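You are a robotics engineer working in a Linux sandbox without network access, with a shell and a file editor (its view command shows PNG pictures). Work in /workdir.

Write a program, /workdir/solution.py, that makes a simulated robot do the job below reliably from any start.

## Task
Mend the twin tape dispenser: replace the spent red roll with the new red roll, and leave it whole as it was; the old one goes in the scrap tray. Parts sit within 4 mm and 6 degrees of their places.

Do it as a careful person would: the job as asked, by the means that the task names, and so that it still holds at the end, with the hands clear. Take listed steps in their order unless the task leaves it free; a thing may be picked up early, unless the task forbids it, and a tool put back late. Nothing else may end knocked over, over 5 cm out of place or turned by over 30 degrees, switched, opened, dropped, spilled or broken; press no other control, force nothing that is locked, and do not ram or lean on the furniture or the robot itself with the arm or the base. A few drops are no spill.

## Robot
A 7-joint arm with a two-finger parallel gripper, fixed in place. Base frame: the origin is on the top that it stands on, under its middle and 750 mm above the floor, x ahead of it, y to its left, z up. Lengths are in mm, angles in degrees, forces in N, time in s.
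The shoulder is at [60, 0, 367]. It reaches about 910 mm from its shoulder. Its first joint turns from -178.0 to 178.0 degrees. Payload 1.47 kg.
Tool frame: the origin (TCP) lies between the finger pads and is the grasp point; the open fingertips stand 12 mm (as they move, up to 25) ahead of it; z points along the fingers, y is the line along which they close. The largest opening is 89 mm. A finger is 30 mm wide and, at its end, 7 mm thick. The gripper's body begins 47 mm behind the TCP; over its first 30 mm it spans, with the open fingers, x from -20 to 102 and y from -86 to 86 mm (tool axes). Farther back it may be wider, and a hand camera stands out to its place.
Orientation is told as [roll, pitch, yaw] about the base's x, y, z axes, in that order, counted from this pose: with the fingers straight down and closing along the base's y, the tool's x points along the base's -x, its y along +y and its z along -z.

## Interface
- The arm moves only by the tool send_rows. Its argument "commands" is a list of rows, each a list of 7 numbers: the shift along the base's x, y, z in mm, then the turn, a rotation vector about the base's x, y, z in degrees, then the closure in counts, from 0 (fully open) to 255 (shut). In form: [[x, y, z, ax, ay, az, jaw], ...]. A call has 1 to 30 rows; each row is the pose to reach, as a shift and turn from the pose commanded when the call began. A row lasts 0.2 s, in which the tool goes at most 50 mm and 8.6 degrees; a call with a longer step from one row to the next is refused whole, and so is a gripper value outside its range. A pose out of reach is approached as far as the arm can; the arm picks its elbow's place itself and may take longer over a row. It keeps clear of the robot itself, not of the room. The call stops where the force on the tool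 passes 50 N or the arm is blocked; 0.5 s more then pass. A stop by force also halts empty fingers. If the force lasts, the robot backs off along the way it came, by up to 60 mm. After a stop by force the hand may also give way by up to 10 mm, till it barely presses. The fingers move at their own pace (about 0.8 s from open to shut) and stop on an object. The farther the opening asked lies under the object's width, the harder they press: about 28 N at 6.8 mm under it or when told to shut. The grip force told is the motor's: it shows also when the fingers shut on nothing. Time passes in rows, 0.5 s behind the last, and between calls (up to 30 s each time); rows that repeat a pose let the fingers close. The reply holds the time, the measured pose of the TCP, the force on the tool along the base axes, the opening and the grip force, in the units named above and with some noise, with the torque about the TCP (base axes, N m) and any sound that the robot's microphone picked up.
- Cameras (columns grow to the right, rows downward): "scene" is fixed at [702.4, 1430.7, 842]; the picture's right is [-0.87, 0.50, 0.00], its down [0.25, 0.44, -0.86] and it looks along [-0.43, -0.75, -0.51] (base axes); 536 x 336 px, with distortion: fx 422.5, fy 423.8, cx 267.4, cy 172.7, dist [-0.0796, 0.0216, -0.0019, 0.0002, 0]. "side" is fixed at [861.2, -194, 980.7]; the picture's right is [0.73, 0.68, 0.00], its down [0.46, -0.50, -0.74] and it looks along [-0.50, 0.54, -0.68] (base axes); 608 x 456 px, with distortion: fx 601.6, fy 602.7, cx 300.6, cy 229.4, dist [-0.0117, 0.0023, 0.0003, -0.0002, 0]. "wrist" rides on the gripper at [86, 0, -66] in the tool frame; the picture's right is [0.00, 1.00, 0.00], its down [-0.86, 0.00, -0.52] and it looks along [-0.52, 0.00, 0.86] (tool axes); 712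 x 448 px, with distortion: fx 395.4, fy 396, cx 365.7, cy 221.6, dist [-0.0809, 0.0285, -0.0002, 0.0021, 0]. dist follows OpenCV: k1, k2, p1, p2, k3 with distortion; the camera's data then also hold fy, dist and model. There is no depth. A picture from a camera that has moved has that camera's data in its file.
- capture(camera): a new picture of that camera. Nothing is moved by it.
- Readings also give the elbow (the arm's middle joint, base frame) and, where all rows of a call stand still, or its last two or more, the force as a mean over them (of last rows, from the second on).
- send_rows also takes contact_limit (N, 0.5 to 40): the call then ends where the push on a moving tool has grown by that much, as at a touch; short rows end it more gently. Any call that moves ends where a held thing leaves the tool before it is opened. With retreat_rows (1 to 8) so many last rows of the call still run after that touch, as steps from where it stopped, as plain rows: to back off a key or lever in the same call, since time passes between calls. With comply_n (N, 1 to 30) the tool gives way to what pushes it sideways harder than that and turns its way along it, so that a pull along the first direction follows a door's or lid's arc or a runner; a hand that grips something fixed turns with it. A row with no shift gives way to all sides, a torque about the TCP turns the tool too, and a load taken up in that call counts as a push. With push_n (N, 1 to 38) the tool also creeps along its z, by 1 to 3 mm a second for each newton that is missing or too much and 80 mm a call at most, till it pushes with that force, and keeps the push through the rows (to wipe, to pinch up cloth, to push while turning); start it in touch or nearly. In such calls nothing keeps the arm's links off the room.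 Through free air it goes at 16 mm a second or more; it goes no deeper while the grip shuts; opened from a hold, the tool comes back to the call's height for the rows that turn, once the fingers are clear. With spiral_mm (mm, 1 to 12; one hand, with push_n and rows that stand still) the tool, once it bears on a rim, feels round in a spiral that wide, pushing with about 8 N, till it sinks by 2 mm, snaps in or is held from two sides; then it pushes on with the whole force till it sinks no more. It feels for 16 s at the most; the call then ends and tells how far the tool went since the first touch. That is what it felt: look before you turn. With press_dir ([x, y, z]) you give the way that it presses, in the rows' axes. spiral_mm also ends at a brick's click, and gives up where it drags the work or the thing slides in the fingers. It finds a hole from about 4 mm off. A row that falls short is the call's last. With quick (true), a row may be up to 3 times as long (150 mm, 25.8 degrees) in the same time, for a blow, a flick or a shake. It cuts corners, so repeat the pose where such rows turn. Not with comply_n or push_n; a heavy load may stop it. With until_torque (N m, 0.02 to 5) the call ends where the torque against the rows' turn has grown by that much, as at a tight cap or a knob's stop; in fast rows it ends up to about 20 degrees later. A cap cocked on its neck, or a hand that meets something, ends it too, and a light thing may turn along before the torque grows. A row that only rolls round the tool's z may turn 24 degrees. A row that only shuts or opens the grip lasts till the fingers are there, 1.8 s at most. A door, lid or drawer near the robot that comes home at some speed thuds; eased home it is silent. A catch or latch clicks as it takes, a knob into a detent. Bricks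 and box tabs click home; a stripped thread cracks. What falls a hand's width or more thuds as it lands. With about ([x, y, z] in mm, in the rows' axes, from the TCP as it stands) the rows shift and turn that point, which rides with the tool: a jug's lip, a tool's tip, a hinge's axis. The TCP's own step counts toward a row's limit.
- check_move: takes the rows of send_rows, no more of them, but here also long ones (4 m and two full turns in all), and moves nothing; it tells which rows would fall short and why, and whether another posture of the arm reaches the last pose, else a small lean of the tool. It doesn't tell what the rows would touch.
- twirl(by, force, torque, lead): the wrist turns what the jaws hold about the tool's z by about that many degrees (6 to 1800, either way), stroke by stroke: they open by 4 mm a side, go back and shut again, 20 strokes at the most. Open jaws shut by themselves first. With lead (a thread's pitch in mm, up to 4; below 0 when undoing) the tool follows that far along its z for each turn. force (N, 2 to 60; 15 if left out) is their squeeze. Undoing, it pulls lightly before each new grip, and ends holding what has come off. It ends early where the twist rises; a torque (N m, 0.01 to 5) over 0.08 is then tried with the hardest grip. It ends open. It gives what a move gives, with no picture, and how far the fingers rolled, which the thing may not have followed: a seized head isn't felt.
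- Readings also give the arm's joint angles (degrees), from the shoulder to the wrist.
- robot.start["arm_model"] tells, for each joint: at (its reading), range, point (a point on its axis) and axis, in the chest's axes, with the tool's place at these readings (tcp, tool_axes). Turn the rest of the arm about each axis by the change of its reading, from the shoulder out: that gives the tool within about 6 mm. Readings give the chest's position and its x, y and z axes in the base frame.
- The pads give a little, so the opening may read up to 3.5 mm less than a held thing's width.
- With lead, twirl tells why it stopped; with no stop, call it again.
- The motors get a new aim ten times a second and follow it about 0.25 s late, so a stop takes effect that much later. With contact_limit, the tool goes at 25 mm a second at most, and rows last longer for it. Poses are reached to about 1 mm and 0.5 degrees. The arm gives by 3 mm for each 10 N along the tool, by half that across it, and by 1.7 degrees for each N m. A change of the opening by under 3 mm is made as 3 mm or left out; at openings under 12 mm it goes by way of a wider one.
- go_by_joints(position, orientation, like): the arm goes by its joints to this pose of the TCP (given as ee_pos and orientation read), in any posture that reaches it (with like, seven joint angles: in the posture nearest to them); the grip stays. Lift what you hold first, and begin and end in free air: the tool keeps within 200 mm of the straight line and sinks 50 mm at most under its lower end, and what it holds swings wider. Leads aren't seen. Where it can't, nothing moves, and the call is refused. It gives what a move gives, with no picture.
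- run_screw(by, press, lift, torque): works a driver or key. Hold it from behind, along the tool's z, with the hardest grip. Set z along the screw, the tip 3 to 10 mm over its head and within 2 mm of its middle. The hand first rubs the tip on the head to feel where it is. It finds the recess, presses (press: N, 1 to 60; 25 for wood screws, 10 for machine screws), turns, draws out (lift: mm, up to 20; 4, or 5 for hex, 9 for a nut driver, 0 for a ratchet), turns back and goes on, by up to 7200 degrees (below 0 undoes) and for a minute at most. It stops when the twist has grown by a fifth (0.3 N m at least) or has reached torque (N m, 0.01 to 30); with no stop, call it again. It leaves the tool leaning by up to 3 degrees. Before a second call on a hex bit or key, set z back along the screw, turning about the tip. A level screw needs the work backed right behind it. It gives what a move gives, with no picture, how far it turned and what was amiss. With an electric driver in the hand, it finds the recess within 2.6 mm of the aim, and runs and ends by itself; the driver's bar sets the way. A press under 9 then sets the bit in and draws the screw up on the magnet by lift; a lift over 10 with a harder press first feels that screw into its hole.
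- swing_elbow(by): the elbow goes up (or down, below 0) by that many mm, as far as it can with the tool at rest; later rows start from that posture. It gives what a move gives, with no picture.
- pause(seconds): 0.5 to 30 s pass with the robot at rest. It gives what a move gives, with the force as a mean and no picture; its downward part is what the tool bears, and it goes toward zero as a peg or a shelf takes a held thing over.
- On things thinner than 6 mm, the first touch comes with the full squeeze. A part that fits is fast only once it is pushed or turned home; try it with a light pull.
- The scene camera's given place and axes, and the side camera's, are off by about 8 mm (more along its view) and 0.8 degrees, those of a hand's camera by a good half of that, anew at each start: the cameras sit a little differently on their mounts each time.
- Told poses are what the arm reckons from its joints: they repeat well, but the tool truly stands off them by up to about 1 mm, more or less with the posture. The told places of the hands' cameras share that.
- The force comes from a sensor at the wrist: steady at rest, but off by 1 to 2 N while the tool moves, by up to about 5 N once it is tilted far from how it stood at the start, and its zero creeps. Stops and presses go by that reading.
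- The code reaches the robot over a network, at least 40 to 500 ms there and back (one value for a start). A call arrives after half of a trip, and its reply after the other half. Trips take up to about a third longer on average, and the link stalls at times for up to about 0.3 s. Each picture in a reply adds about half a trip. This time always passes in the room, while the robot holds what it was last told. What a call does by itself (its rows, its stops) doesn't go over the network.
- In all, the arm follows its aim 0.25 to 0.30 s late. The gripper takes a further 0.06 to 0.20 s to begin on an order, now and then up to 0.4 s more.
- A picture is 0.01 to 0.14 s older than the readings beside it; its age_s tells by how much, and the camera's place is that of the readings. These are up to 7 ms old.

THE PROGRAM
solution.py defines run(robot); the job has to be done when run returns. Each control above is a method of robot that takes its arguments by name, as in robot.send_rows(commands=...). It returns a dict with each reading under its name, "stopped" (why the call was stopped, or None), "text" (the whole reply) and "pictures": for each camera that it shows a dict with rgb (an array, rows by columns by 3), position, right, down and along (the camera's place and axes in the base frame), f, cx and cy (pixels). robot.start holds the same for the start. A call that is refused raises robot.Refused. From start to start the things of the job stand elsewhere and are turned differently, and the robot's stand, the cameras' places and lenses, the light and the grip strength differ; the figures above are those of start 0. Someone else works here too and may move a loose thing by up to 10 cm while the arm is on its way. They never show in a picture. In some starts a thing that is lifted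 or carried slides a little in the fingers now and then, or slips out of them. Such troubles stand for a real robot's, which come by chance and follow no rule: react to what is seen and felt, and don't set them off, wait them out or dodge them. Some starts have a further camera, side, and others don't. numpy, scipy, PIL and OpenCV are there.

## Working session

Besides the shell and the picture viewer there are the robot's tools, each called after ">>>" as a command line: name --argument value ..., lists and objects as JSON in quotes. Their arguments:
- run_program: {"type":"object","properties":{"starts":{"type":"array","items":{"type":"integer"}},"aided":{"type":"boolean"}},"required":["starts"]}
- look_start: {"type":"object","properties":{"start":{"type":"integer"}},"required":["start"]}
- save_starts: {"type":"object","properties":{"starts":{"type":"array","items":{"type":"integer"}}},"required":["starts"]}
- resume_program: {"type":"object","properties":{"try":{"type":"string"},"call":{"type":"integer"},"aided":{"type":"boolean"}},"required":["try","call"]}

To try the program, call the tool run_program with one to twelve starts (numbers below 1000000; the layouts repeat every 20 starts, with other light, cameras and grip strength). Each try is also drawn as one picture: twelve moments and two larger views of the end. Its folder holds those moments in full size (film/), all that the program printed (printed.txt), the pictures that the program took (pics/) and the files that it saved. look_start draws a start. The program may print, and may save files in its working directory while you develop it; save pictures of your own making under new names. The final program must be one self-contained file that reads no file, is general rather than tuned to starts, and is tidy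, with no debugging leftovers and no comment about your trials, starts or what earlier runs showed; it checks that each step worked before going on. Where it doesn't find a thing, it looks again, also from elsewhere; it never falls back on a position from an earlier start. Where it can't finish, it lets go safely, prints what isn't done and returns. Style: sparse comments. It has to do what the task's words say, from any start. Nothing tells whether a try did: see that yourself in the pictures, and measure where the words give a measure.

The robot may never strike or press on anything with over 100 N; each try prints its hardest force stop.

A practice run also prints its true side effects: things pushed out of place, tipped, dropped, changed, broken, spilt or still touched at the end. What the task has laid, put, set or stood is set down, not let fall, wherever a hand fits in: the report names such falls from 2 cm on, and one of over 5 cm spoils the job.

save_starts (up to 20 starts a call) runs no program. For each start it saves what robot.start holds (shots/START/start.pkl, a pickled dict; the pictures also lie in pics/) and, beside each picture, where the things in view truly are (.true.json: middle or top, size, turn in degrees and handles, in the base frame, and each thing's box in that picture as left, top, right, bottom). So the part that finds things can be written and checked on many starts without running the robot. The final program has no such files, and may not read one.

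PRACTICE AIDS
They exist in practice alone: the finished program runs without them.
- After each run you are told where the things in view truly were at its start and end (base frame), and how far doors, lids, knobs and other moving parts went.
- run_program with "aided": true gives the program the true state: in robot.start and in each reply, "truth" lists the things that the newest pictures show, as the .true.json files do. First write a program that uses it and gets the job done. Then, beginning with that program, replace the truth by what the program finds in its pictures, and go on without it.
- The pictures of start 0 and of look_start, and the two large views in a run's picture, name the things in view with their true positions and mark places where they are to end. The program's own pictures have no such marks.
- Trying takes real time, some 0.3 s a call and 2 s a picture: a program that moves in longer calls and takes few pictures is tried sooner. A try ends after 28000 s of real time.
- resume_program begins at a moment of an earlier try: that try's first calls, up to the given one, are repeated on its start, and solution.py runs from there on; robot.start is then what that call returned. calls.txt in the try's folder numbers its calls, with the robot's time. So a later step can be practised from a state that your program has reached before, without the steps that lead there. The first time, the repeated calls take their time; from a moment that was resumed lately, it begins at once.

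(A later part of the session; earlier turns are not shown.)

>>> run_program --starts '[164,165,166,167,168,169,170,179]' --aided true

```text
start 164: the program ran to its end; ended at 224 s after 139 calls; force stops 0; side effects: none; picture: runs/040_start164/film.png
truly, at the start (base frame, mm): green roll middle [230.0, 441.0, 54.0], turned 65.0 degrees; spool clip middle [230.0, 441.0, 74.0], turned 90.0 degrees; red roll middle [132.0, 370.0, 18.0], turned 4.0 degrees; spool clip middle [230.0, 379.0, 74.0], turned 90.0 degrees; dust hood middle [229.0, 410.0, 77.0], turned 90.0 degrees; spent red roll middle [230.0, 379.0, 54.0], turned 66.0 degrees; scrap tray top [240.0, 572.0, 14.0], turned 90.0 degrees; twin tape dispenser middle [250.0, 410.0, 37.0], turned 90.0 degrees
truly, at the end (base frame, mm): ribbed spool middle [229.0, 441.0, 54.0], turned 176.0 degrees; ribbed spool middle [230.0, 379.0, 54.0], turned 177.0 degrees; green roll middle [229.0, 441.0, 54.0], turned 176.0 degrees; spool clip middle [229.0, 441.0, 74.0], turned 90.0 degrees; red roll middle [132.0, 370.0, 18.0], turned 4.0 degrees; spool clip middle [230.0, 379.0, 74.0], turned 90.0 degrees; dust hood middle [189.0, 686.0, 35.0], turned 180.0 degrees; spent red roll middle [230.0, 379.0, 54.0], turned 177.0 degrees; scrap tray top [240.0, 572.0, 14.0], turned 90.0 degrees; twin tape dispenser middle [249.0, 410.0, 37.0], turned 90.0 degrees; tape work board middle [230.0, 430.0, 5.0], turned 90.0 degrees; scrap tray middle [240.0, 572.0, 24.0], turned 90.0 degrees; tape spool middle [51.0, 224.0, 33.0], turned 118.0 degrees; nearly used-up tape roll middle [51.0, 221.0, 33.0], turned 106.0 degrees; tape dispenser middle [66.0, 224.0, 22.0], turned 91.0 degrees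; full tape roll middle [-17.0, 393.0, 6.0], turned 90.0 degrees
truly, parts that move: top pedestal drawer slides from 0 (shut) to 405 (open) mm: 0 at the start, 0 to 0 on the way, 0 at the end; cable hatch flap turns from 0 (shut) to 100 (open) degrees: 37 at the start, 37 to 37 on the way, 37 at the end
refit_clip: the part slipped out of the fingers
The new red roll is in, clip and hood are back on, and the spent roll is in the tray.

start 165: the program ran to its end; ended at 217 s after 150 calls; force stops 0; side effects: none; picture: runs/040_start165/film.png
truly, at the start (base frame, mm): ribbed spool middle [180.0, 391.0, 54.0], turned 64.0 degrees; ribbed spool middle [180.0, 329.0, 54.0], turned 67.0 degrees; green roll middle [180.0, 391.0, 54.0], turned 64.0 degrees; spool clip middle [180.0, 391.0, 74.0], turned 90.0 degrees; red roll middle [260.0, 212.0, 20.0], turned -135.0 degrees; spool clip middle [180.0, 329.0, 74.0], turned 90.0 degrees; dust hood middle [179.0, 360.0, 77.0], turned 90.0 degrees; spent red roll middle [180.0, 329.0, 54.0], turned 67.0 degrees; scrap tray top [190.0, 522.0, 14.0], turned 90.0 degrees; twin tape dispenser middle [200.0, 360.0, 37.0], turned 90.0 degrees; tape work board middle [180.0, 380.0, 5.0], turned 90.0 degrees; scrap tray middle [190.0, 522.0, 24.0], turned 90.0 degrees; tape dispenser leaflet middle [-52.0, 637.0, 133.0], turned 90.0 degrees; full tape roll middle [-67.0, 343.0, 6.0], turned 90.0 degrees; tape dispenser middle [16.0, 174.0, 22.0], turned 91.0 degrees
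truly, at the end (base frame, mm): ribbed spool middle [179.0, 390.0, 54.0], turned 177.0 degrees; ribbed spool middle [180.0, 328.0, 54.0], turned 178.0 degrees; green roll middle [179.0, 390.0, 54.0], turned 177.0 degrees; spool clip middle [179.0, 390.0, 74.0], turned 90.0 degrees; red roll middle [260.0, 212.0, 20.0], turned -135.0 degrees; spool clip middle [323.0, 643.0, 17.0], turned -95.0 degrees; dust hood middle [137.0, 635.0, 35.0], turned 180.0 degrees; spent red roll middle [180.0, 328.0, 54.0], turned 178.0 degrees; scrap tray top [190.0, 522.0, 14.0], turned 90.0 degrees; scrap tray middle [190.0, 522.0, 24.0], turned 90.0 degrees; tape work board middle [180.0, 380.0, 5.0], turned 90.0 degrees; twin tape dispenser middle [200.0, 360.0, 37.0], turned 90.0 degrees; tape dispenser leaflet middle [-52.0, 637.0, 133.0], turned 90.0 degrees; top pedestal drawer middle [135.0, 645.0, -246.0], slid to 0.0 (shut 0.0, open 405.0)
truly, parts that move: top pedestal drawer slides from 0 (shut) to 405 (open) mm: 0 at the start, 0 to 0 on the way, 0 at the end; cable hatch flap turns from 0 (shut) to 100 (open) degrees: 37 at the start, 37 to 37 on the way, 37 at the end
refit_clip: the part slipped out of the fingers
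refit_clip: there is no room to take the clip
refit_clip: there is no room to take the clip
refit_clip: a pose is out of reach
refit_clip: there is no room to take the clip
refit_clip: there is no room to take the clip
Stopped, since there is no room to take the clip. Not done: put the clip back; leave the spent roll in the tray; put the hood back; bring the hand clear.

start 166: the program ran to its end; ended at 180 s after 117 calls; force stops 0; side effects: none; picture: runs/040_start166/film.png
truly, at the start (base frame, mm): ribbed spool middle [441.0, -30.0, 54.0], turned -26.0 degrees; ribbed spool middle [379.0, -30.0, 54.0], turned -23.0 degrees; green roll middle [441.0, -30.0, 54.0], turned -26.0 degrees; spool clip middle [441.0, -30.0, 74.0], turned 0.0 degrees; red roll middle [295.0, -97.0, 20.0], turned 78.0 degrees; spool clip middle [379.0, -30.0, 74.0], turned 0.0 degrees; dust hood middle [410.0, -29.0, 77.0], turned 0.0 degrees; spent red roll middle [379.0, -30.0, 54.0], turned -23.0 degrees; scrap tray top [572.0, -40.0, 14.0], turned 0.0 degrees; twin tape dispenser middle [410.0, -50.0, 37.0], turned 0.0 degrees; tape work board middle [430.0, -30.0, 5.0], turned 0.0 degrees; scrap tray middle [572.0, -40.0, 24.0], turned 0.0 degrees
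truly, at the end (base frame, mm): ribbed spool middle [441.0, -30.0, 54.0], turned 89.0 degrees; ribbed spool middle [379.0, -30.0, 54.0], turned 89.0 degrees; green roll middle [441.0, -30.0, 54.0], turned 89.0 degrees; spool clip middle [441.0, -30.0, 74.0], turned 0.0 degrees; red roll middle [295.0, -97.0, 20.0], turned 78.0 degrees; spool clip middle [379.0, -30.0, 74.0], turned 0.0 degrees; dust hood middle [686.0, 13.0, 35.0], turned 90.0 degrees; spent red roll middle [379.0, -30.0, 54.0], turned 89.0 degrees; scrap tray top [572.0, -40.0, 14.0], turned 0.0 degrees; twin tape dispenser middle [410.0, -50.0, 37.0], turned 0.0 degrees; tape work board middle [430.0, -30.0, 5.0], turned 0.0 degrees; scrap tray middle [572.0, -40.0, 24.0], turned 0.0 degrees; tape spool middle [224.0, 148.0, 33.0], turned 28.0 degrees; nearly used-up tape roll middle [221.0, 148.0, 33.0], turned 16.0 degrees; tape dispenser middle [224.0, 134.0, 22.0], turned 1.0 degrees; full tape roll middle [393.0, 217.0, 6.0], turned 0.0 degrees
truly, parts that move: top pedestal drawer slides from 0 (shut) to 405 (open) mm: 0 at the start, 0 to 0 on the way, 0 at the end; cable hatch flap turns from 0 (shut) to 100 (open) degrees: 37 at the start, 37 to 37 on the way, 37 at the end
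refit_clip: the part slipped out of the fingers
The new red roll is in, clip and hood are back on, and the spent roll is in the tray.

start 167: the program ran to its end; ended at 263 s after 153 calls; force stops 0; side effects: none; picture: runs/040_start167/film.png
truly, at the start (base frame, mm): ribbed spool middle [180.0, 391.0, 54.0], turned 64.0 degrees; ribbed spool middle [180.0, 329.0, 54.0], turned 67.0 degrees; green roll middle [180.0, 391.0, 54.0], turned 64.0 degrees; spool clip middle [180.0, 391.0, 74.0], turned 90.0 degrees; red roll middle [260.0, 216.0, 20.0], turned 72.0 degrees; spool clip middle [180.0, 329.0, 74.0], turned 90.0 degrees; dust hood middle [179.0, 360.0, 77.0], turned 90.0 degrees; spent red roll middle [180.0, 329.0, 54.0], turned 67.0 degrees; scrap tray top [190.0, 522.0, 14.0], turned 90.0 degrees; tape dispenser leaflet middle [-87.0, 620.0, 133.0], turned 89.0 degrees; scrap tray middle [190.0, 522.0, 24.0], turned 90.0 degrees; twin tape dispenser middle [200.0, 360.0, 37.0], turned 90.0 degrees; tape work board middle [180.0, 380.0, 5.0], turned 90.0 degrees; full tape roll middle [-67.0, 343.0, 6.0], turned 90.0 degrees; cable hatch flap middle [-297.0, 550.0, 27.0], turned to 37.0 degrees (shut 0.0, open 100.0)
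truly, at the end (base frame, mm): 
truly, parts that move: cable hatch flap turns from 0 (shut) to 100 (open) degrees: 37 at the start, 37 to 37 on the way, 37 at the end; top pedestal drawer slides from 0 (shut) to 405 (open) mm: 0 at the start, 0 to 0 on the way, 0 at the end
refit_clip: the part slipped out of the fingers
refit_clip: there is no room to take the clip
refit_clip: a pose is out of reach
refit_clip: there is no room to take the clip
refit_clip: there is no room to take the clip
refit_clip: there is no room to take the clip
Stopped, since there is no room to take the clip. Not done: put the clip back; leave the spent roll in the tray; put the hood back; bring the hand clear.

start 168: the program ran to its end; ended at 145 s after 93 calls; force stops 0; side effects: none; picture: runs/040_start168/film.png
truly, at the start (base frame, mm): ribbed spool middle [391.0, 20.0, 54.0], turned -25.0 degrees; green roll middle [391.0, 20.0, 54.0], turned -25.0 degrees; spool clip middle [391.0, 20.0, 74.0], turned 0.0 degrees; red roll middle [263.0, 123.0, 17.0], turned 114.0 degrees; spool clip middle [329.0, 20.0, 74.0], turned 0.0 degrees; dust hood middle [360.0, 21.0, 77.0], turned 0.0 degrees; spent red roll middle [329.0, 20.0, 54.0], turned -24.0 degrees; scrap tray top [522.0, 10.0, 14.0], turned 0.0 degrees; full tape end middle [322.0, 275.0, 6.0], turned 152.0 degrees; full tape roll middle [343.0, 267.0, 6.0], turned 0.0 degrees; cable hatch flap middle [550.0, 497.0, 27.0], turned to 37.0 degrees (shut 0.0, open 100.0); adapter lead middle [438.0, 473.0, -36.0]; tape spool middle [174.0, 198.0, 33.0], turned 28.0 degrees; nearly used-up tape roll middle [171.0, 198.0, 33.0], turned 16.0 degrees; tape dispenser middle [174.0, 184.0, 22.0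], turned 1.0 degrees
truly, at the end (base frame, mm): ribbed spool middle [329.0, 20.0, 54.0], turned -89.0 degrees; green roll middle [390.0, 21.0, 54.0], turned 87.0 degrees; spool clip middle [390.0, 21.0, 74.0], turned 1.0 degrees; red roll middle [263.0, 123.0, 17.0], turned 114.0 degrees; spool clip middle [210.0, 15.0, 19.0], turned -172.0 degrees; dust hood middle [635.0, 61.0, 35.0], turned 90.0 degrees; spent red roll middle [329.0, 20.0, 54.0], turned -89.0 degrees; scrap tray top [522.0, 10.0, 14.0], turned 0.0 degrees; twin tape dispenser middle [359.0, 1.0, 37.0], turned 1.0 degrees; tape work board middle [380.0, 20.0, 5.0], turned 0.0 degrees; tape dispenser middle [174.0, 184.0, 22.0], turned 1.0 degrees; nearly used-up tape end middle [171.0, 187.0, 18.0], turned -179.0 degrees; tape spool middle [174.0, 198.0, 33.0], turned 28.0 degrees; nearly used-up tape roll middle [171.0, 198.0, 33.0], turned 16.0 degrees; full tape roll middle [343.0, 267.0, 6.0], turned 0.0 degrees; scrap tray middle [522.0, 10.0, 24.0], turned 0.0 degrees
truly, parts that move: cable hatch flap turns from 0 (shut) to 100 (open) degrees: 37 at the start, 37 to 37 on the way, 37 at the end; top pedestal drawer slides from 0 (shut) to 405 (open) mm: 0 at the start, 0 to 0 on the way, 0 at the end
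park_clip: the part slipped out of the fingers
park_clip: there is no room to take the clip
park_clip: a pose is out of reach
park_clip: a pose is out of reach
park_clip: a pose is out of reach
park_clip: a pose is out of reach
recover: a pose is out of reach
recover: a pose is out of reach
recover: a pose is out of reach
recover: a pose is out of reach
recover: a pose is out of reach
recover: a pose is out of reach
Stopped, since a pose is out of reach. Not done: take off the clip; take the spent roll off its spool; click the new roll onto the spool; seat the new roll; put the clip back; leave the spent roll in the tray; put the hood back; bring the hand clear.

start 169: the program ran to its end; ended at 89 s after 54 calls; force stops 0; side effects: none; picture: runs/040_start169/film.png
truly, at the start (base frame, mm): ribbed spool middle [180.0, 391.0, 54.0], turned 64.0 degrees; ribbed spool middle [180.0, 329.0, 54.0], turned 67.0 degrees; green roll middle [180.0, 391.0, 54.0], turned 64.0 degrees; spool clip middle [180.0, 391.0, 74.0], turned 90.0 degrees; red roll middle [267.0, 223.0, 20.0], turned 152.0 degrees; spool clip middle [180.0, 329.0, 74.0], turned 90.0 degrees; dust hood middle [179.0, 360.0, 77.0], turned 90.0 degrees; spent red roll middle [180.0, 329.0, 54.0], turned 67.0 degrees; scrap tray top [190.0, 522.0, 14.0], turned 90.0 degrees; twin tape dispenser middle [200.0, 360.0, 37.0], turned 90.0 degrees; tape work board middle [180.0, 380.0, 5.0], turned 90.0 degrees; scrap tray middle [190.0, 522.0, 24.0], turned 90.0 degrees
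truly, at the end (base frame, mm): ribbed spool middle [179.0, 390.0, 54.0], turned 176.0 degrees; ribbed spool middle [179.0, 328.0, 54.0], turned 177.0 degrees; green roll middle [179.0, 390.0, 54.0], turned 176.0 degrees; spool clip middle [179.0, 390.0, 74.0], turned 91.0 degrees; red roll middle [267.0, 223.0, 20.0], turned 152.0 degrees; spool clip middle [179.0, 328.0, 74.0], turned 91.0 degrees; dust hood middle [177.0, 366.0, 90.0], turned 92.0 degrees; spent red roll middle [179.0, 328.0, 54.0], turned 177.0 degrees; scrap tray top [190.0, 522.0, 14.0], turned 90.0 degrees; twin tape dispenser middle [199.0, 359.0, 37.0], turned 91.0 degrees; tape work board middle [180.0, 380.0, 5.0], turned 90.0 degrees; scrap tray middle [190.0, 522.0, 24.0], turned 90.0 degrees; tape dispenser middle [16.0, 174.0, 22.0], turned 91.0 degrees; full tape roll middle [-67.0, 343.0, 6.0], turned 90.0 degrees; tape dispenser leaflet middle [-102.0, 641.0, 133.0], turned 94.0 degrees
park_hood: the part slipped out of the fingers
park_hood: there is no room to look
park_hood: there is no room to look
park_hood: there is no room to look
park_hood: there is no room to look
park_hood: there is no room to look
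Stopped, since there is no room to look. Not done: take off the hood; take off the clip; take the spent roll off its spool; click the new roll onto the spool; seat the new roll; put the clip back; leave the spent roll in the tray; put the hood back; bring the hand clear.

start 170: the program ran to its end; ended at 150 s after 107 calls; force stops 0; side effects: none; picture: runs/040_start170/film.png
truly, at the start (base frame, mm): ribbed spool middle [180.0, 441.0, 54.0], turned 65.0 degrees; ribbed spool middle [180.0, 379.0, 54.0], turned 66.0 degrees; green roll middle [180.0, 441.0, 54.0], turned 65.0 degrees; spool clip middle [180.0, 441.0, 74.0], turned 90.0 degrees; red roll middle [82.0, 345.0, 18.0], turned 80.0 degrees; spool clip middle [180.0, 379.0, 74.0], turned 90.0 degrees; dust hood middle [179.0, 410.0, 77.0], turned 90.0 degrees; spent red roll middle [180.0, 379.0, 54.0], turned 66.0 degrees; scrap tray top [190.0, 572.0, 14.0], turned 90.0 degrees; twin tape dispenser middle [200.0, 410.0, 37.0], turned 90.0 degrees; tape work board middle [180.0, 430.0, 5.0], turned 90.0 degrees; scrap tray middle [190.0, 572.0, 24.0], turned 90.0 degrees; nearly used-up tape roll middle [1.0, 221.0, 33.0], turned 106.0 degrees; tape dispenser middle [16.0, 224.0, 22.0], turned 91.0 degrees; full tape roll middle [-67.0, 393.0, 6.0], turned 90.0 degrees
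truly, at the end (base frame, mm): ribbed spool middle [178.0, 439.0, 54.0], turned -180.0 degrees; ribbed spool middle [180.0, 377.0, 54.0], turned 180.0 degrees; green roll middle [178.0, 439.0, 54.0], turned -180.0 degrees; spool clip middle [178.0, 439.0, 74.0], turned 91.0 degrees; red roll middle [82.0, 345.0, 18.0], turned 80.0 degrees; spool clip middle [179.0, 377.0, 74.0], turned 91.0 degrees; dust hood middle [178.0, 408.0, 77.0], turned 91.0 degrees; spent red roll middle [180.0, 377.0, 54.0], turned 180.0 degrees; scrap tray top [190.0, 572.0, 14.0], turned 90.0 degrees; twin tape dispenser middle [199.0, 409.0, 37.0], turned 91.0 degrees; tape work board middle [180.0, 430.0, 5.0], turned 90.0 degrees; scrap tray middle [190.0, 572.0, 24.0], turned 90.0 degrees; tape spool middle [1.0, 224.0, 33.0], turned 118.0 degrees; nearly used-up tape roll middle [1.0, 221.0, 33.0], turned 106.0 degrees; tape dispenser middle [16.0, 224.0, 22.0], turned 91.0 degrees; full tape roll middle [-67.0, 393.0, 6.0], turned 90.0 degrees
truly, parts that move: top pedestal drawer slides from 0 (shut) to 405 (open) mm: 0 at the start, 0 to 0 on the way, 0 at the end; cable hatch flap turns from 0 (shut) to 100 (open) degrees: 37 at the start, 37 to 37 on the way, 37 at the end
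refit_hood: the part slipped out of the fingers
The new red roll is in, clip and hood are back on, and the spent roll is in the tray.

start 179: the program ran to its end; ended at 480 s after 293 calls; force stops 0; side effects: none; picture: runs/040_start179/film.png
truly, at the start (base frame, mm): ribbed spool middle [180.0, 391.0, 54.0], turned 65.0 degrees; ribbed spool middle [180.0, 329.0, 54.0], turned 66.0 degrees; green roll middle [180.0, 391.0, 54.0], turned 65.0 degrees; spool clip middle [180.0, 391.0, 74.0], turned 90.0 degrees; red roll middle [85.0, 253.0, 19.0], turned -102.0 degrees; spool clip middle [180.0, 329.0, 74.0], turned 90.0 degrees; dust hood middle [179.0, 360.0, 77.0], turned 90.0 degrees; spent red roll middle [180.0, 329.0, 54.0], turned 66.0 degrees; scrap tray top [190.0, 522.0, 14.0], turned 90.0 degrees; twin tape dispenser middle [200.0, 360.0, 37.0], turned 90.0 degrees; tape work board middle [180.0, 380.0, 5.0], turned 90.0 degrees; scrap tray middle [190.0, 522.0, 24.0], turned 90.0 degrees; full tape roll middle [-67.0, 343.0, 6.0], turned 90.0 degrees; tape dispenser middle [16.0, 174.0, 22.0], turned 91.0 degrees; tape dispenser leaflet middle [-54.0, 630.0, 133.0], turned 91.0 degrees
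truly, at the end (base frame, mm): ribbed spool middle [180.0, 392.0, 54.0], turned 178.0 degrees; ribbed spool middle [180.0, 330.0, 54.0], turned 0.0 degrees; green roll middle [180.0, 392.0, 54.0], turned 178.0 degrees; spool clip middle [180.0, 392.0, 74.0], turned 90.0 degrees; red roll middle [180.0, 330.0, 54.0], turned 0.0 degrees; spool clip middle [180.0, 330.0, 74.0], turned 90.0 degrees; dust hood middle [179.0, 361.0, 77.0], turned 90.0 degrees; spent red roll middle [150.0, 523.0, 24.0], turned 161.0 degrees; scrap tray top [190.0, 523.0, 14.0], turned 90.0 degrees; twin tape dispenser middle [200.0, 361.0, 37.0], turned 90.0 degrees; tape work board middle [180.0, 381.0, 5.0], turned 90.0 degrees; scrap tray middle [190.0, 523.0, 24.0], turned 90.0 degrees; tape dispenser middle [16.0, 174.0, 22.0], turned 91.0 degrees; full tape roll middle [-67.0, 343.0, 6.0], turned 90.0 degrees; tape dispenser leaflet middle [-54.0, 630.0, 133.0], turned 91.0 degrees
truly, parts that move: top pedestal drawer slides from 0 (shut) to 405 (open) mm: 0 at the start, 0 to 0 on the way, 0 at the end; cable hatch flap turns from 0 (shut) to 100 (open) degrees: 37 at the start, 37 to 37 on the way, 37 at the end
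The new red roll is in, clip and hood are back on, and the spent roll is in the tray.
```

```bash
cd /workdir && ls runs | tail -20 && wc -l dev/src/*.py && cat dev/src/a_head.py dev/src/b_shapes.py
```

```text
037_start150
037_start151
037_start152
037_start154
038_start157
039_start156
039_start158
039_start159
039_start160
039_start161
039_start162
039_start163
040_start164
040_start165
040_start166
040_start167
040_start168
040_start169
040_start170
040_start179
   62 dev/src/a_head.py
  185 dev/src/b_shapes.py
  239 dev/src/c_vision.py
  181 dev/src/d_arm.py
  407 dev/src/e_bench.py
  374 dev/src/f_job.py
 1448 total
"""Replace the spent red roll of the twin tape dispenser.

Bench frame: origin under the dispenser's middle, X along the axles toward the tray, Y to the back.
A hand pose is told by az, the side that its camera is on, and lean (above 0 the camera is on top).
"""
from collections import namedtuple
from itertools import product
from operator import attrgetter

import cv2
import numpy as np
from scipy.optimize import least_squares
from scipy.spatial.transform import Rotation

X, Y, UP = np.eye(3)
FINGERS_DOWN = np.diag([-1.0, 1.0, -1.0])
HALF_TURN = np.diag([-1.0, -1.0, 1.0])
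FULL_OPENING = 88.9


class Trouble(Exception):
    """A step did not work."""


def turn(vector):
    return Rotation.from_rotvec(np.asarray(vector, float), degrees=True).as_matrix()


def turn_vector(R):
    return Rotation.from_matrix(R).as_rotvec(degrees=True)


def wrap(angle):
    return (angle + 180) % 360 - 180


def unit(v):
    return v / np.maximum(np.linalg.norm(v, axis=-1, keepdims=True), 1e-9)


def bearing(v):
    return np.degrees(np.arctan2(v[1], v[0]))


def elevation(v):
    return np.degrees(np.arcsin(np.clip(v[2], -1, 1)))


def aim(az, lean=0.0):
    return turn(UP * (az - 180)) @ turn(Y * lean) @ FINGERS_DOWN


def pointing(az, rise):
    """Axes whose z has this bearing and elevation."""
    return turn(UP * az) @ turn(Y * (90 - rise))


def fingertip(opening):
    """How far the fingertips stand ahead of the TCP."""
    return np.interp(opening, [0, 20, 40, 55, 70, 89], [25, 25.3, 24.2, 22.1, 18.5, 12])


# ---------------------------------------------------------------- shapes

RED, ORANGE, YELLOW, GREEN, BLUE, BLACK, PLAIN, UNKNOWN = range(8)
Solid = namedtuple("Solid", "colour lo hi round sharp")


def block(colour, x, y, z, sharp=True):
    lo, hi = np.sort(np.array([x, y, z], float), axis=1).T
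    return Solid(colour, lo, hi, False, sharp)


def disc(colour, radius, z, sharp=True):
    return block(colour, (-radius, radius), (-radius, radius), z, sharp)._replace(round=True)


def roll_shape(colour, radius):
    return [disc(colour, radius, (-9.5, 9.5)), disc(PLAIN, 16.6, (-9.55, 9.55))]


def lane_marks(colour, x):
    return [block(colour, (x - 13, x + 13), (-37.9, -28.9), (46.8, 47)),
            block(PLAIN, (x - 14, x + 14), (-59.4, -50.4), (54, 59)),
            block(colour, (x - 14, x + 14), (-60.5, -59.4), (28, 48), False)]


def finger_shape(opening):
    tip, w = fingertip(opening), opening / 2
    tiers = [((-0.5, 9), (-14, 0.5)), ((-0.5, 16), (-34, -14)), ((-3, 40), (-75, -34))]
    return [block(UNKNOWN, (-16, 16), side * (w + np.array(y)), tip + np.array(z), False)
            for y, z in tiers for side in (-1, 1)]


def both_sides(colour, x, y, z, sharp=True):
    return [block(colour, side * np.array(x), y, z, sharp) for side in (-1, 1)]


NEW_ROLL, SPENT_ROLL, GREEN_ROLL = roll_shape(RED, 26.9), roll_shape(RED, 18.4), roll_shape(GREEN, 27)
SPOOL = [disc(BLACK, 15, (9.5, 15)), disc(BLACK, 12.5, (-8, 9.5)), disc(BLACK, 2.3, (-24, 24))]
CLIP = ([block(ORANGE, (-24.5, 24.5), (-8.9, 8.9), (10.2, 17.2))]
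        + both_sides(ORANGE, (18, 24.5), (-8.9, 8.9), (-9.3, 10.2))
        + both_sides(ORANGE, (18.5, 24), (-2.4, 2.4), (-16, -9.3)))
HOOD = [block(BLUE, (-4.8, 4.8), (-15.4, 15.4), (-7.6, 7.6)),
        block(PLAIN, (-66, 66), (-35, 35), (-62.3, -7.6), False)]
TRAY = ([block(YELLOW, (-48, 48), (-68, 68), (10, 14), False)]
        + both_sides(YELLOW, (47, 49), (-69, 69), (10, 36), False)
        + both_sides(YELLOW, (47, 50), (-58, 58), (34, 37))
        + [block(YELLOW, (-49, 49), (side * 67, side * 69), (10, 36), False) for side in (-1, 1)]
        + [block(YELLOW, (-38, 38), (side * 67, side * 70), (34, 37)) for side in (-1, 1)])
DISPENSER = ([block(BLUE, (-62, 62), y, (10, top), False)
              for y, top in (((-59.3, -49), 58.8), ((-49, -26), 46.7), ((-26, 53), 20), ((53, 62), 56))]
             + [block(BLUE, x, y, (20, top), False) for x in ((-62, -48), (-14, 14), (48, 62))
                for y, top in (((-26, -6), 52), ((-6, 53), 63))]
             + lane_marks(RED, -31) + lane_marks(GREEN, 31))
DISPENSER_SHUT = DISPENSER[:2] + DISPENSER[-6:] + both_sides(ORANGE, (6.5, 55.5), (11, 29), (84, 91))
GROUND = [block(PLAIN, (-900, 900), (-900, 900), (-90, 0)), block(PLAIN, (-180, 220), (-75, 115), (0, 10))]
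LEAFLET_ROOM = [block(PLAIN, (20, 600), (0, 150), (0, 300))]
ROBOT_STAND = [block(PLAIN, (-130, 135), (-175, 210), (0, 87)), block(PLAIN, (-130, 130), (-70, 70), (0, 420))]

# Places in the bench frame.
TRAY_PLACE = np.array([162.0, 10.0, 0.0])
AXLE_SEAT, CLIP_SEAT, HANDLE_SEAT = (-31, 20, 54), (-31, 20, 74), (0, 20.7, 104.3)
OVER_WELL = (-35, 23, 73.5)
HOOD_SPOTS, CLIP_SPOTS = [(275, 62), (275, 30)], [(300, -60), (335, -60)]
TRAY_FLOOR = 14
LEVELS = (0, 10, 64)


def cloud(shape, pitch=6):
    """Points all over a shape's surface."""
    parts = []
    for solid in shape:
        ticks = [np.linspace(a, b, 2 + int((b - a) / pitch)) for a, b in zip(solid.lo, solid.hi)]
        q = np.stack(np.meshgrid(*ticks), axis=-1).reshape(-1, 3)
        q = q[((q == solid.lo) | (q == solid.hi)).any(axis=1)]
        if solid.round:
            q[:, :2] *= solid.hi[0] / np.maximum(np.hypot(q[:, :1], q[:, 1:2]), solid.hi[0])
        parts.append(q)
    return np.vstack(parts)


def hand_cloud(opening):
    body = [block(UNKNOWN, (20, 104), (-46, 46), (-90, -47)), block(UNKNOWN, (-48, 48), (-55, 55), (-250, -77))]
    return np.vstack([cloud(finger_shape(opening)), cloud(body, 14)])


class Thing:
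    """A shape at a pose."""

    def __init__(self, name, shape, p=None, R=None):
        self.name, self.shape, self.p = name, shape, p
        self.R = np.eye(3) if R is None else R

    def moved(self, p, R=None):
        return Thing(self.name, self.shape, p, self.R if R is None else R)

    def at(self, x, y, z):
        return self.p + self.R @ [x, y, z]

    @property
    def axis(self):
        return self.R[:, 2]

    @property
    def radius(self):
        return max(np.linalg.norm(np.maximum(-s.lo, s.hi)[int(s.round):]) for s in self.shape if s.sharp)

    @property
    def bottom(self):
        return self.p[2] + (cloud(self.shape) @ self.R[2]).min()

    def squared(self):
        """The thing set exactly on the face or rim that is lowest."""
        up = self.R[2]
        sides = [*np.eye(3), *-np.eye(3)] + [unit(up * [1, 1, 0])] * self.shape[0].round
        side = max(sides, key=up.dot)
        pivot = unit(np.cross(self.R @ side, UP))
        return self.moved(self.p, turn(pivot * (90 - elevation(self.R @ side))) @ self.R)

    def gap(self, points):
        """The least distance of some points from the thing; below 0 inside it."""
        q = (points - self.p) @ self.R
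        least = np.inf
        for solid in self.shape:
            out = np.maximum(solid.lo - q, q - solid.hi)
            if solid.round:
                out = np.c_[np.hypot(q[:, 0], q[:, 1]) - solid.hi[0], out[:, 2]]
            least = min(least, (np.linalg.norm(np.maximum(out, 0), axis=1) + np.minimum(out.max(axis=1), 0)).min())
        return least


def pierce(shape, o, d):
    """Where rays (components on the first axis) first meet a shape: distance and solid's index."""
    depth = np.full(np.broadcast(o[0], d[0]).shape, np.inf, np.float32)
    index = np.full(depth.shape, -1)
    d = np.where(np.abs(d) < 1e-6, 1e-6, d)
    for k, solid in enumerate(shape):
        near, far = 0.0, np.inf
        for i in (2,) if solid.round else (0, 1, 2):
            a, b = (solid.lo[i] - o[i]) / d[i], (solid.hi[i] - o[i]) / d[i]
            near, far = np.maximum(near, np.minimum(a, b)), np.minimum(far, np.maximum(a, b))
        if solid.round:
            a, b = d[0] ** 2 + d[1] ** 2, o[0] * d[0] + o[1] * d[1]
            root = np.sqrt(np.maximum(b * b - a * (o[0] ** 2 + o[1] ** 2 - solid.hi[0] ** 2), 0))
            near, far = np.maximum(near, (-b - root) / a), np.minimum(far, (root - b) / a)
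        hit = (near < far) & (near < depth)
        depth, index = np.where(hit, near, depth), np.where(hit, k, index)
    return depth, index


def cast(things, origin, rays):
    """Distance and colour of what rays meet first; the colour is -1 where they meet nothing."""
    depth, colour = np.full(len(rays), np.inf), np.full(len(rays), -1)
    for thing in things:
        d, index = pierce(thing.shape, ((origin - thing.p) @ thing.R)[:, None], (rays @ thing.R).T)
        colour = np.where(d < depth, np.array([s.colour for s in thing.shape])[index], colour)
        depth = np.minimum(depth, d)
    return depth, colour


def outline(solid, eye):
    """Points and tangents along a solid's edges, as seen from a point in its own axes."""
    lo, hi = solid.lo, solid.hi
    lines, points, tangents = [], [], []
    if solid.round:
        r = hi[0]
        angles = np.linspace(0, 2 * np.pi, int(4 * r), endpoint=False)
        ring = np.c_[np.cos(angles), np.sin(angles), 0 * angles]
        points += [ring * r + UP * z for z in (lo[2], hi[2])]
        tangents += [np.cross(UP, ring)] * 2
        spread = np.arccos(min(1, r / max(np.hypot(*eye[:2]), 1e-6)))
        for a in np.radians(bearing(eye)) + np.array([-spread, spread]):
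            lines.append((np.array([r * np.cos(a), r * np.sin(a), lo[2]]), 2))
    else:
        for i in range(3):
            for corner in ((0, 0), (0, 1), (1, 0), (1, 1)):
                lines.append((np.where(np.insert(corner, i, 0), hi, lo), i))
    for start, i in lines:
        length = hi[i] - lo[i] - 3
        if length > 0:
            steps = 1.5 + length * (np.arange(n := int(length / 1.5) + 1) + 0.5) / n
            points.append(start + np.outer(steps, np.eye(3)[i]))
            tangents.append(np.tile(np.eye(3)[i], (n, 1)))
    return np.vstack(points), np.vstack(tangents)
```

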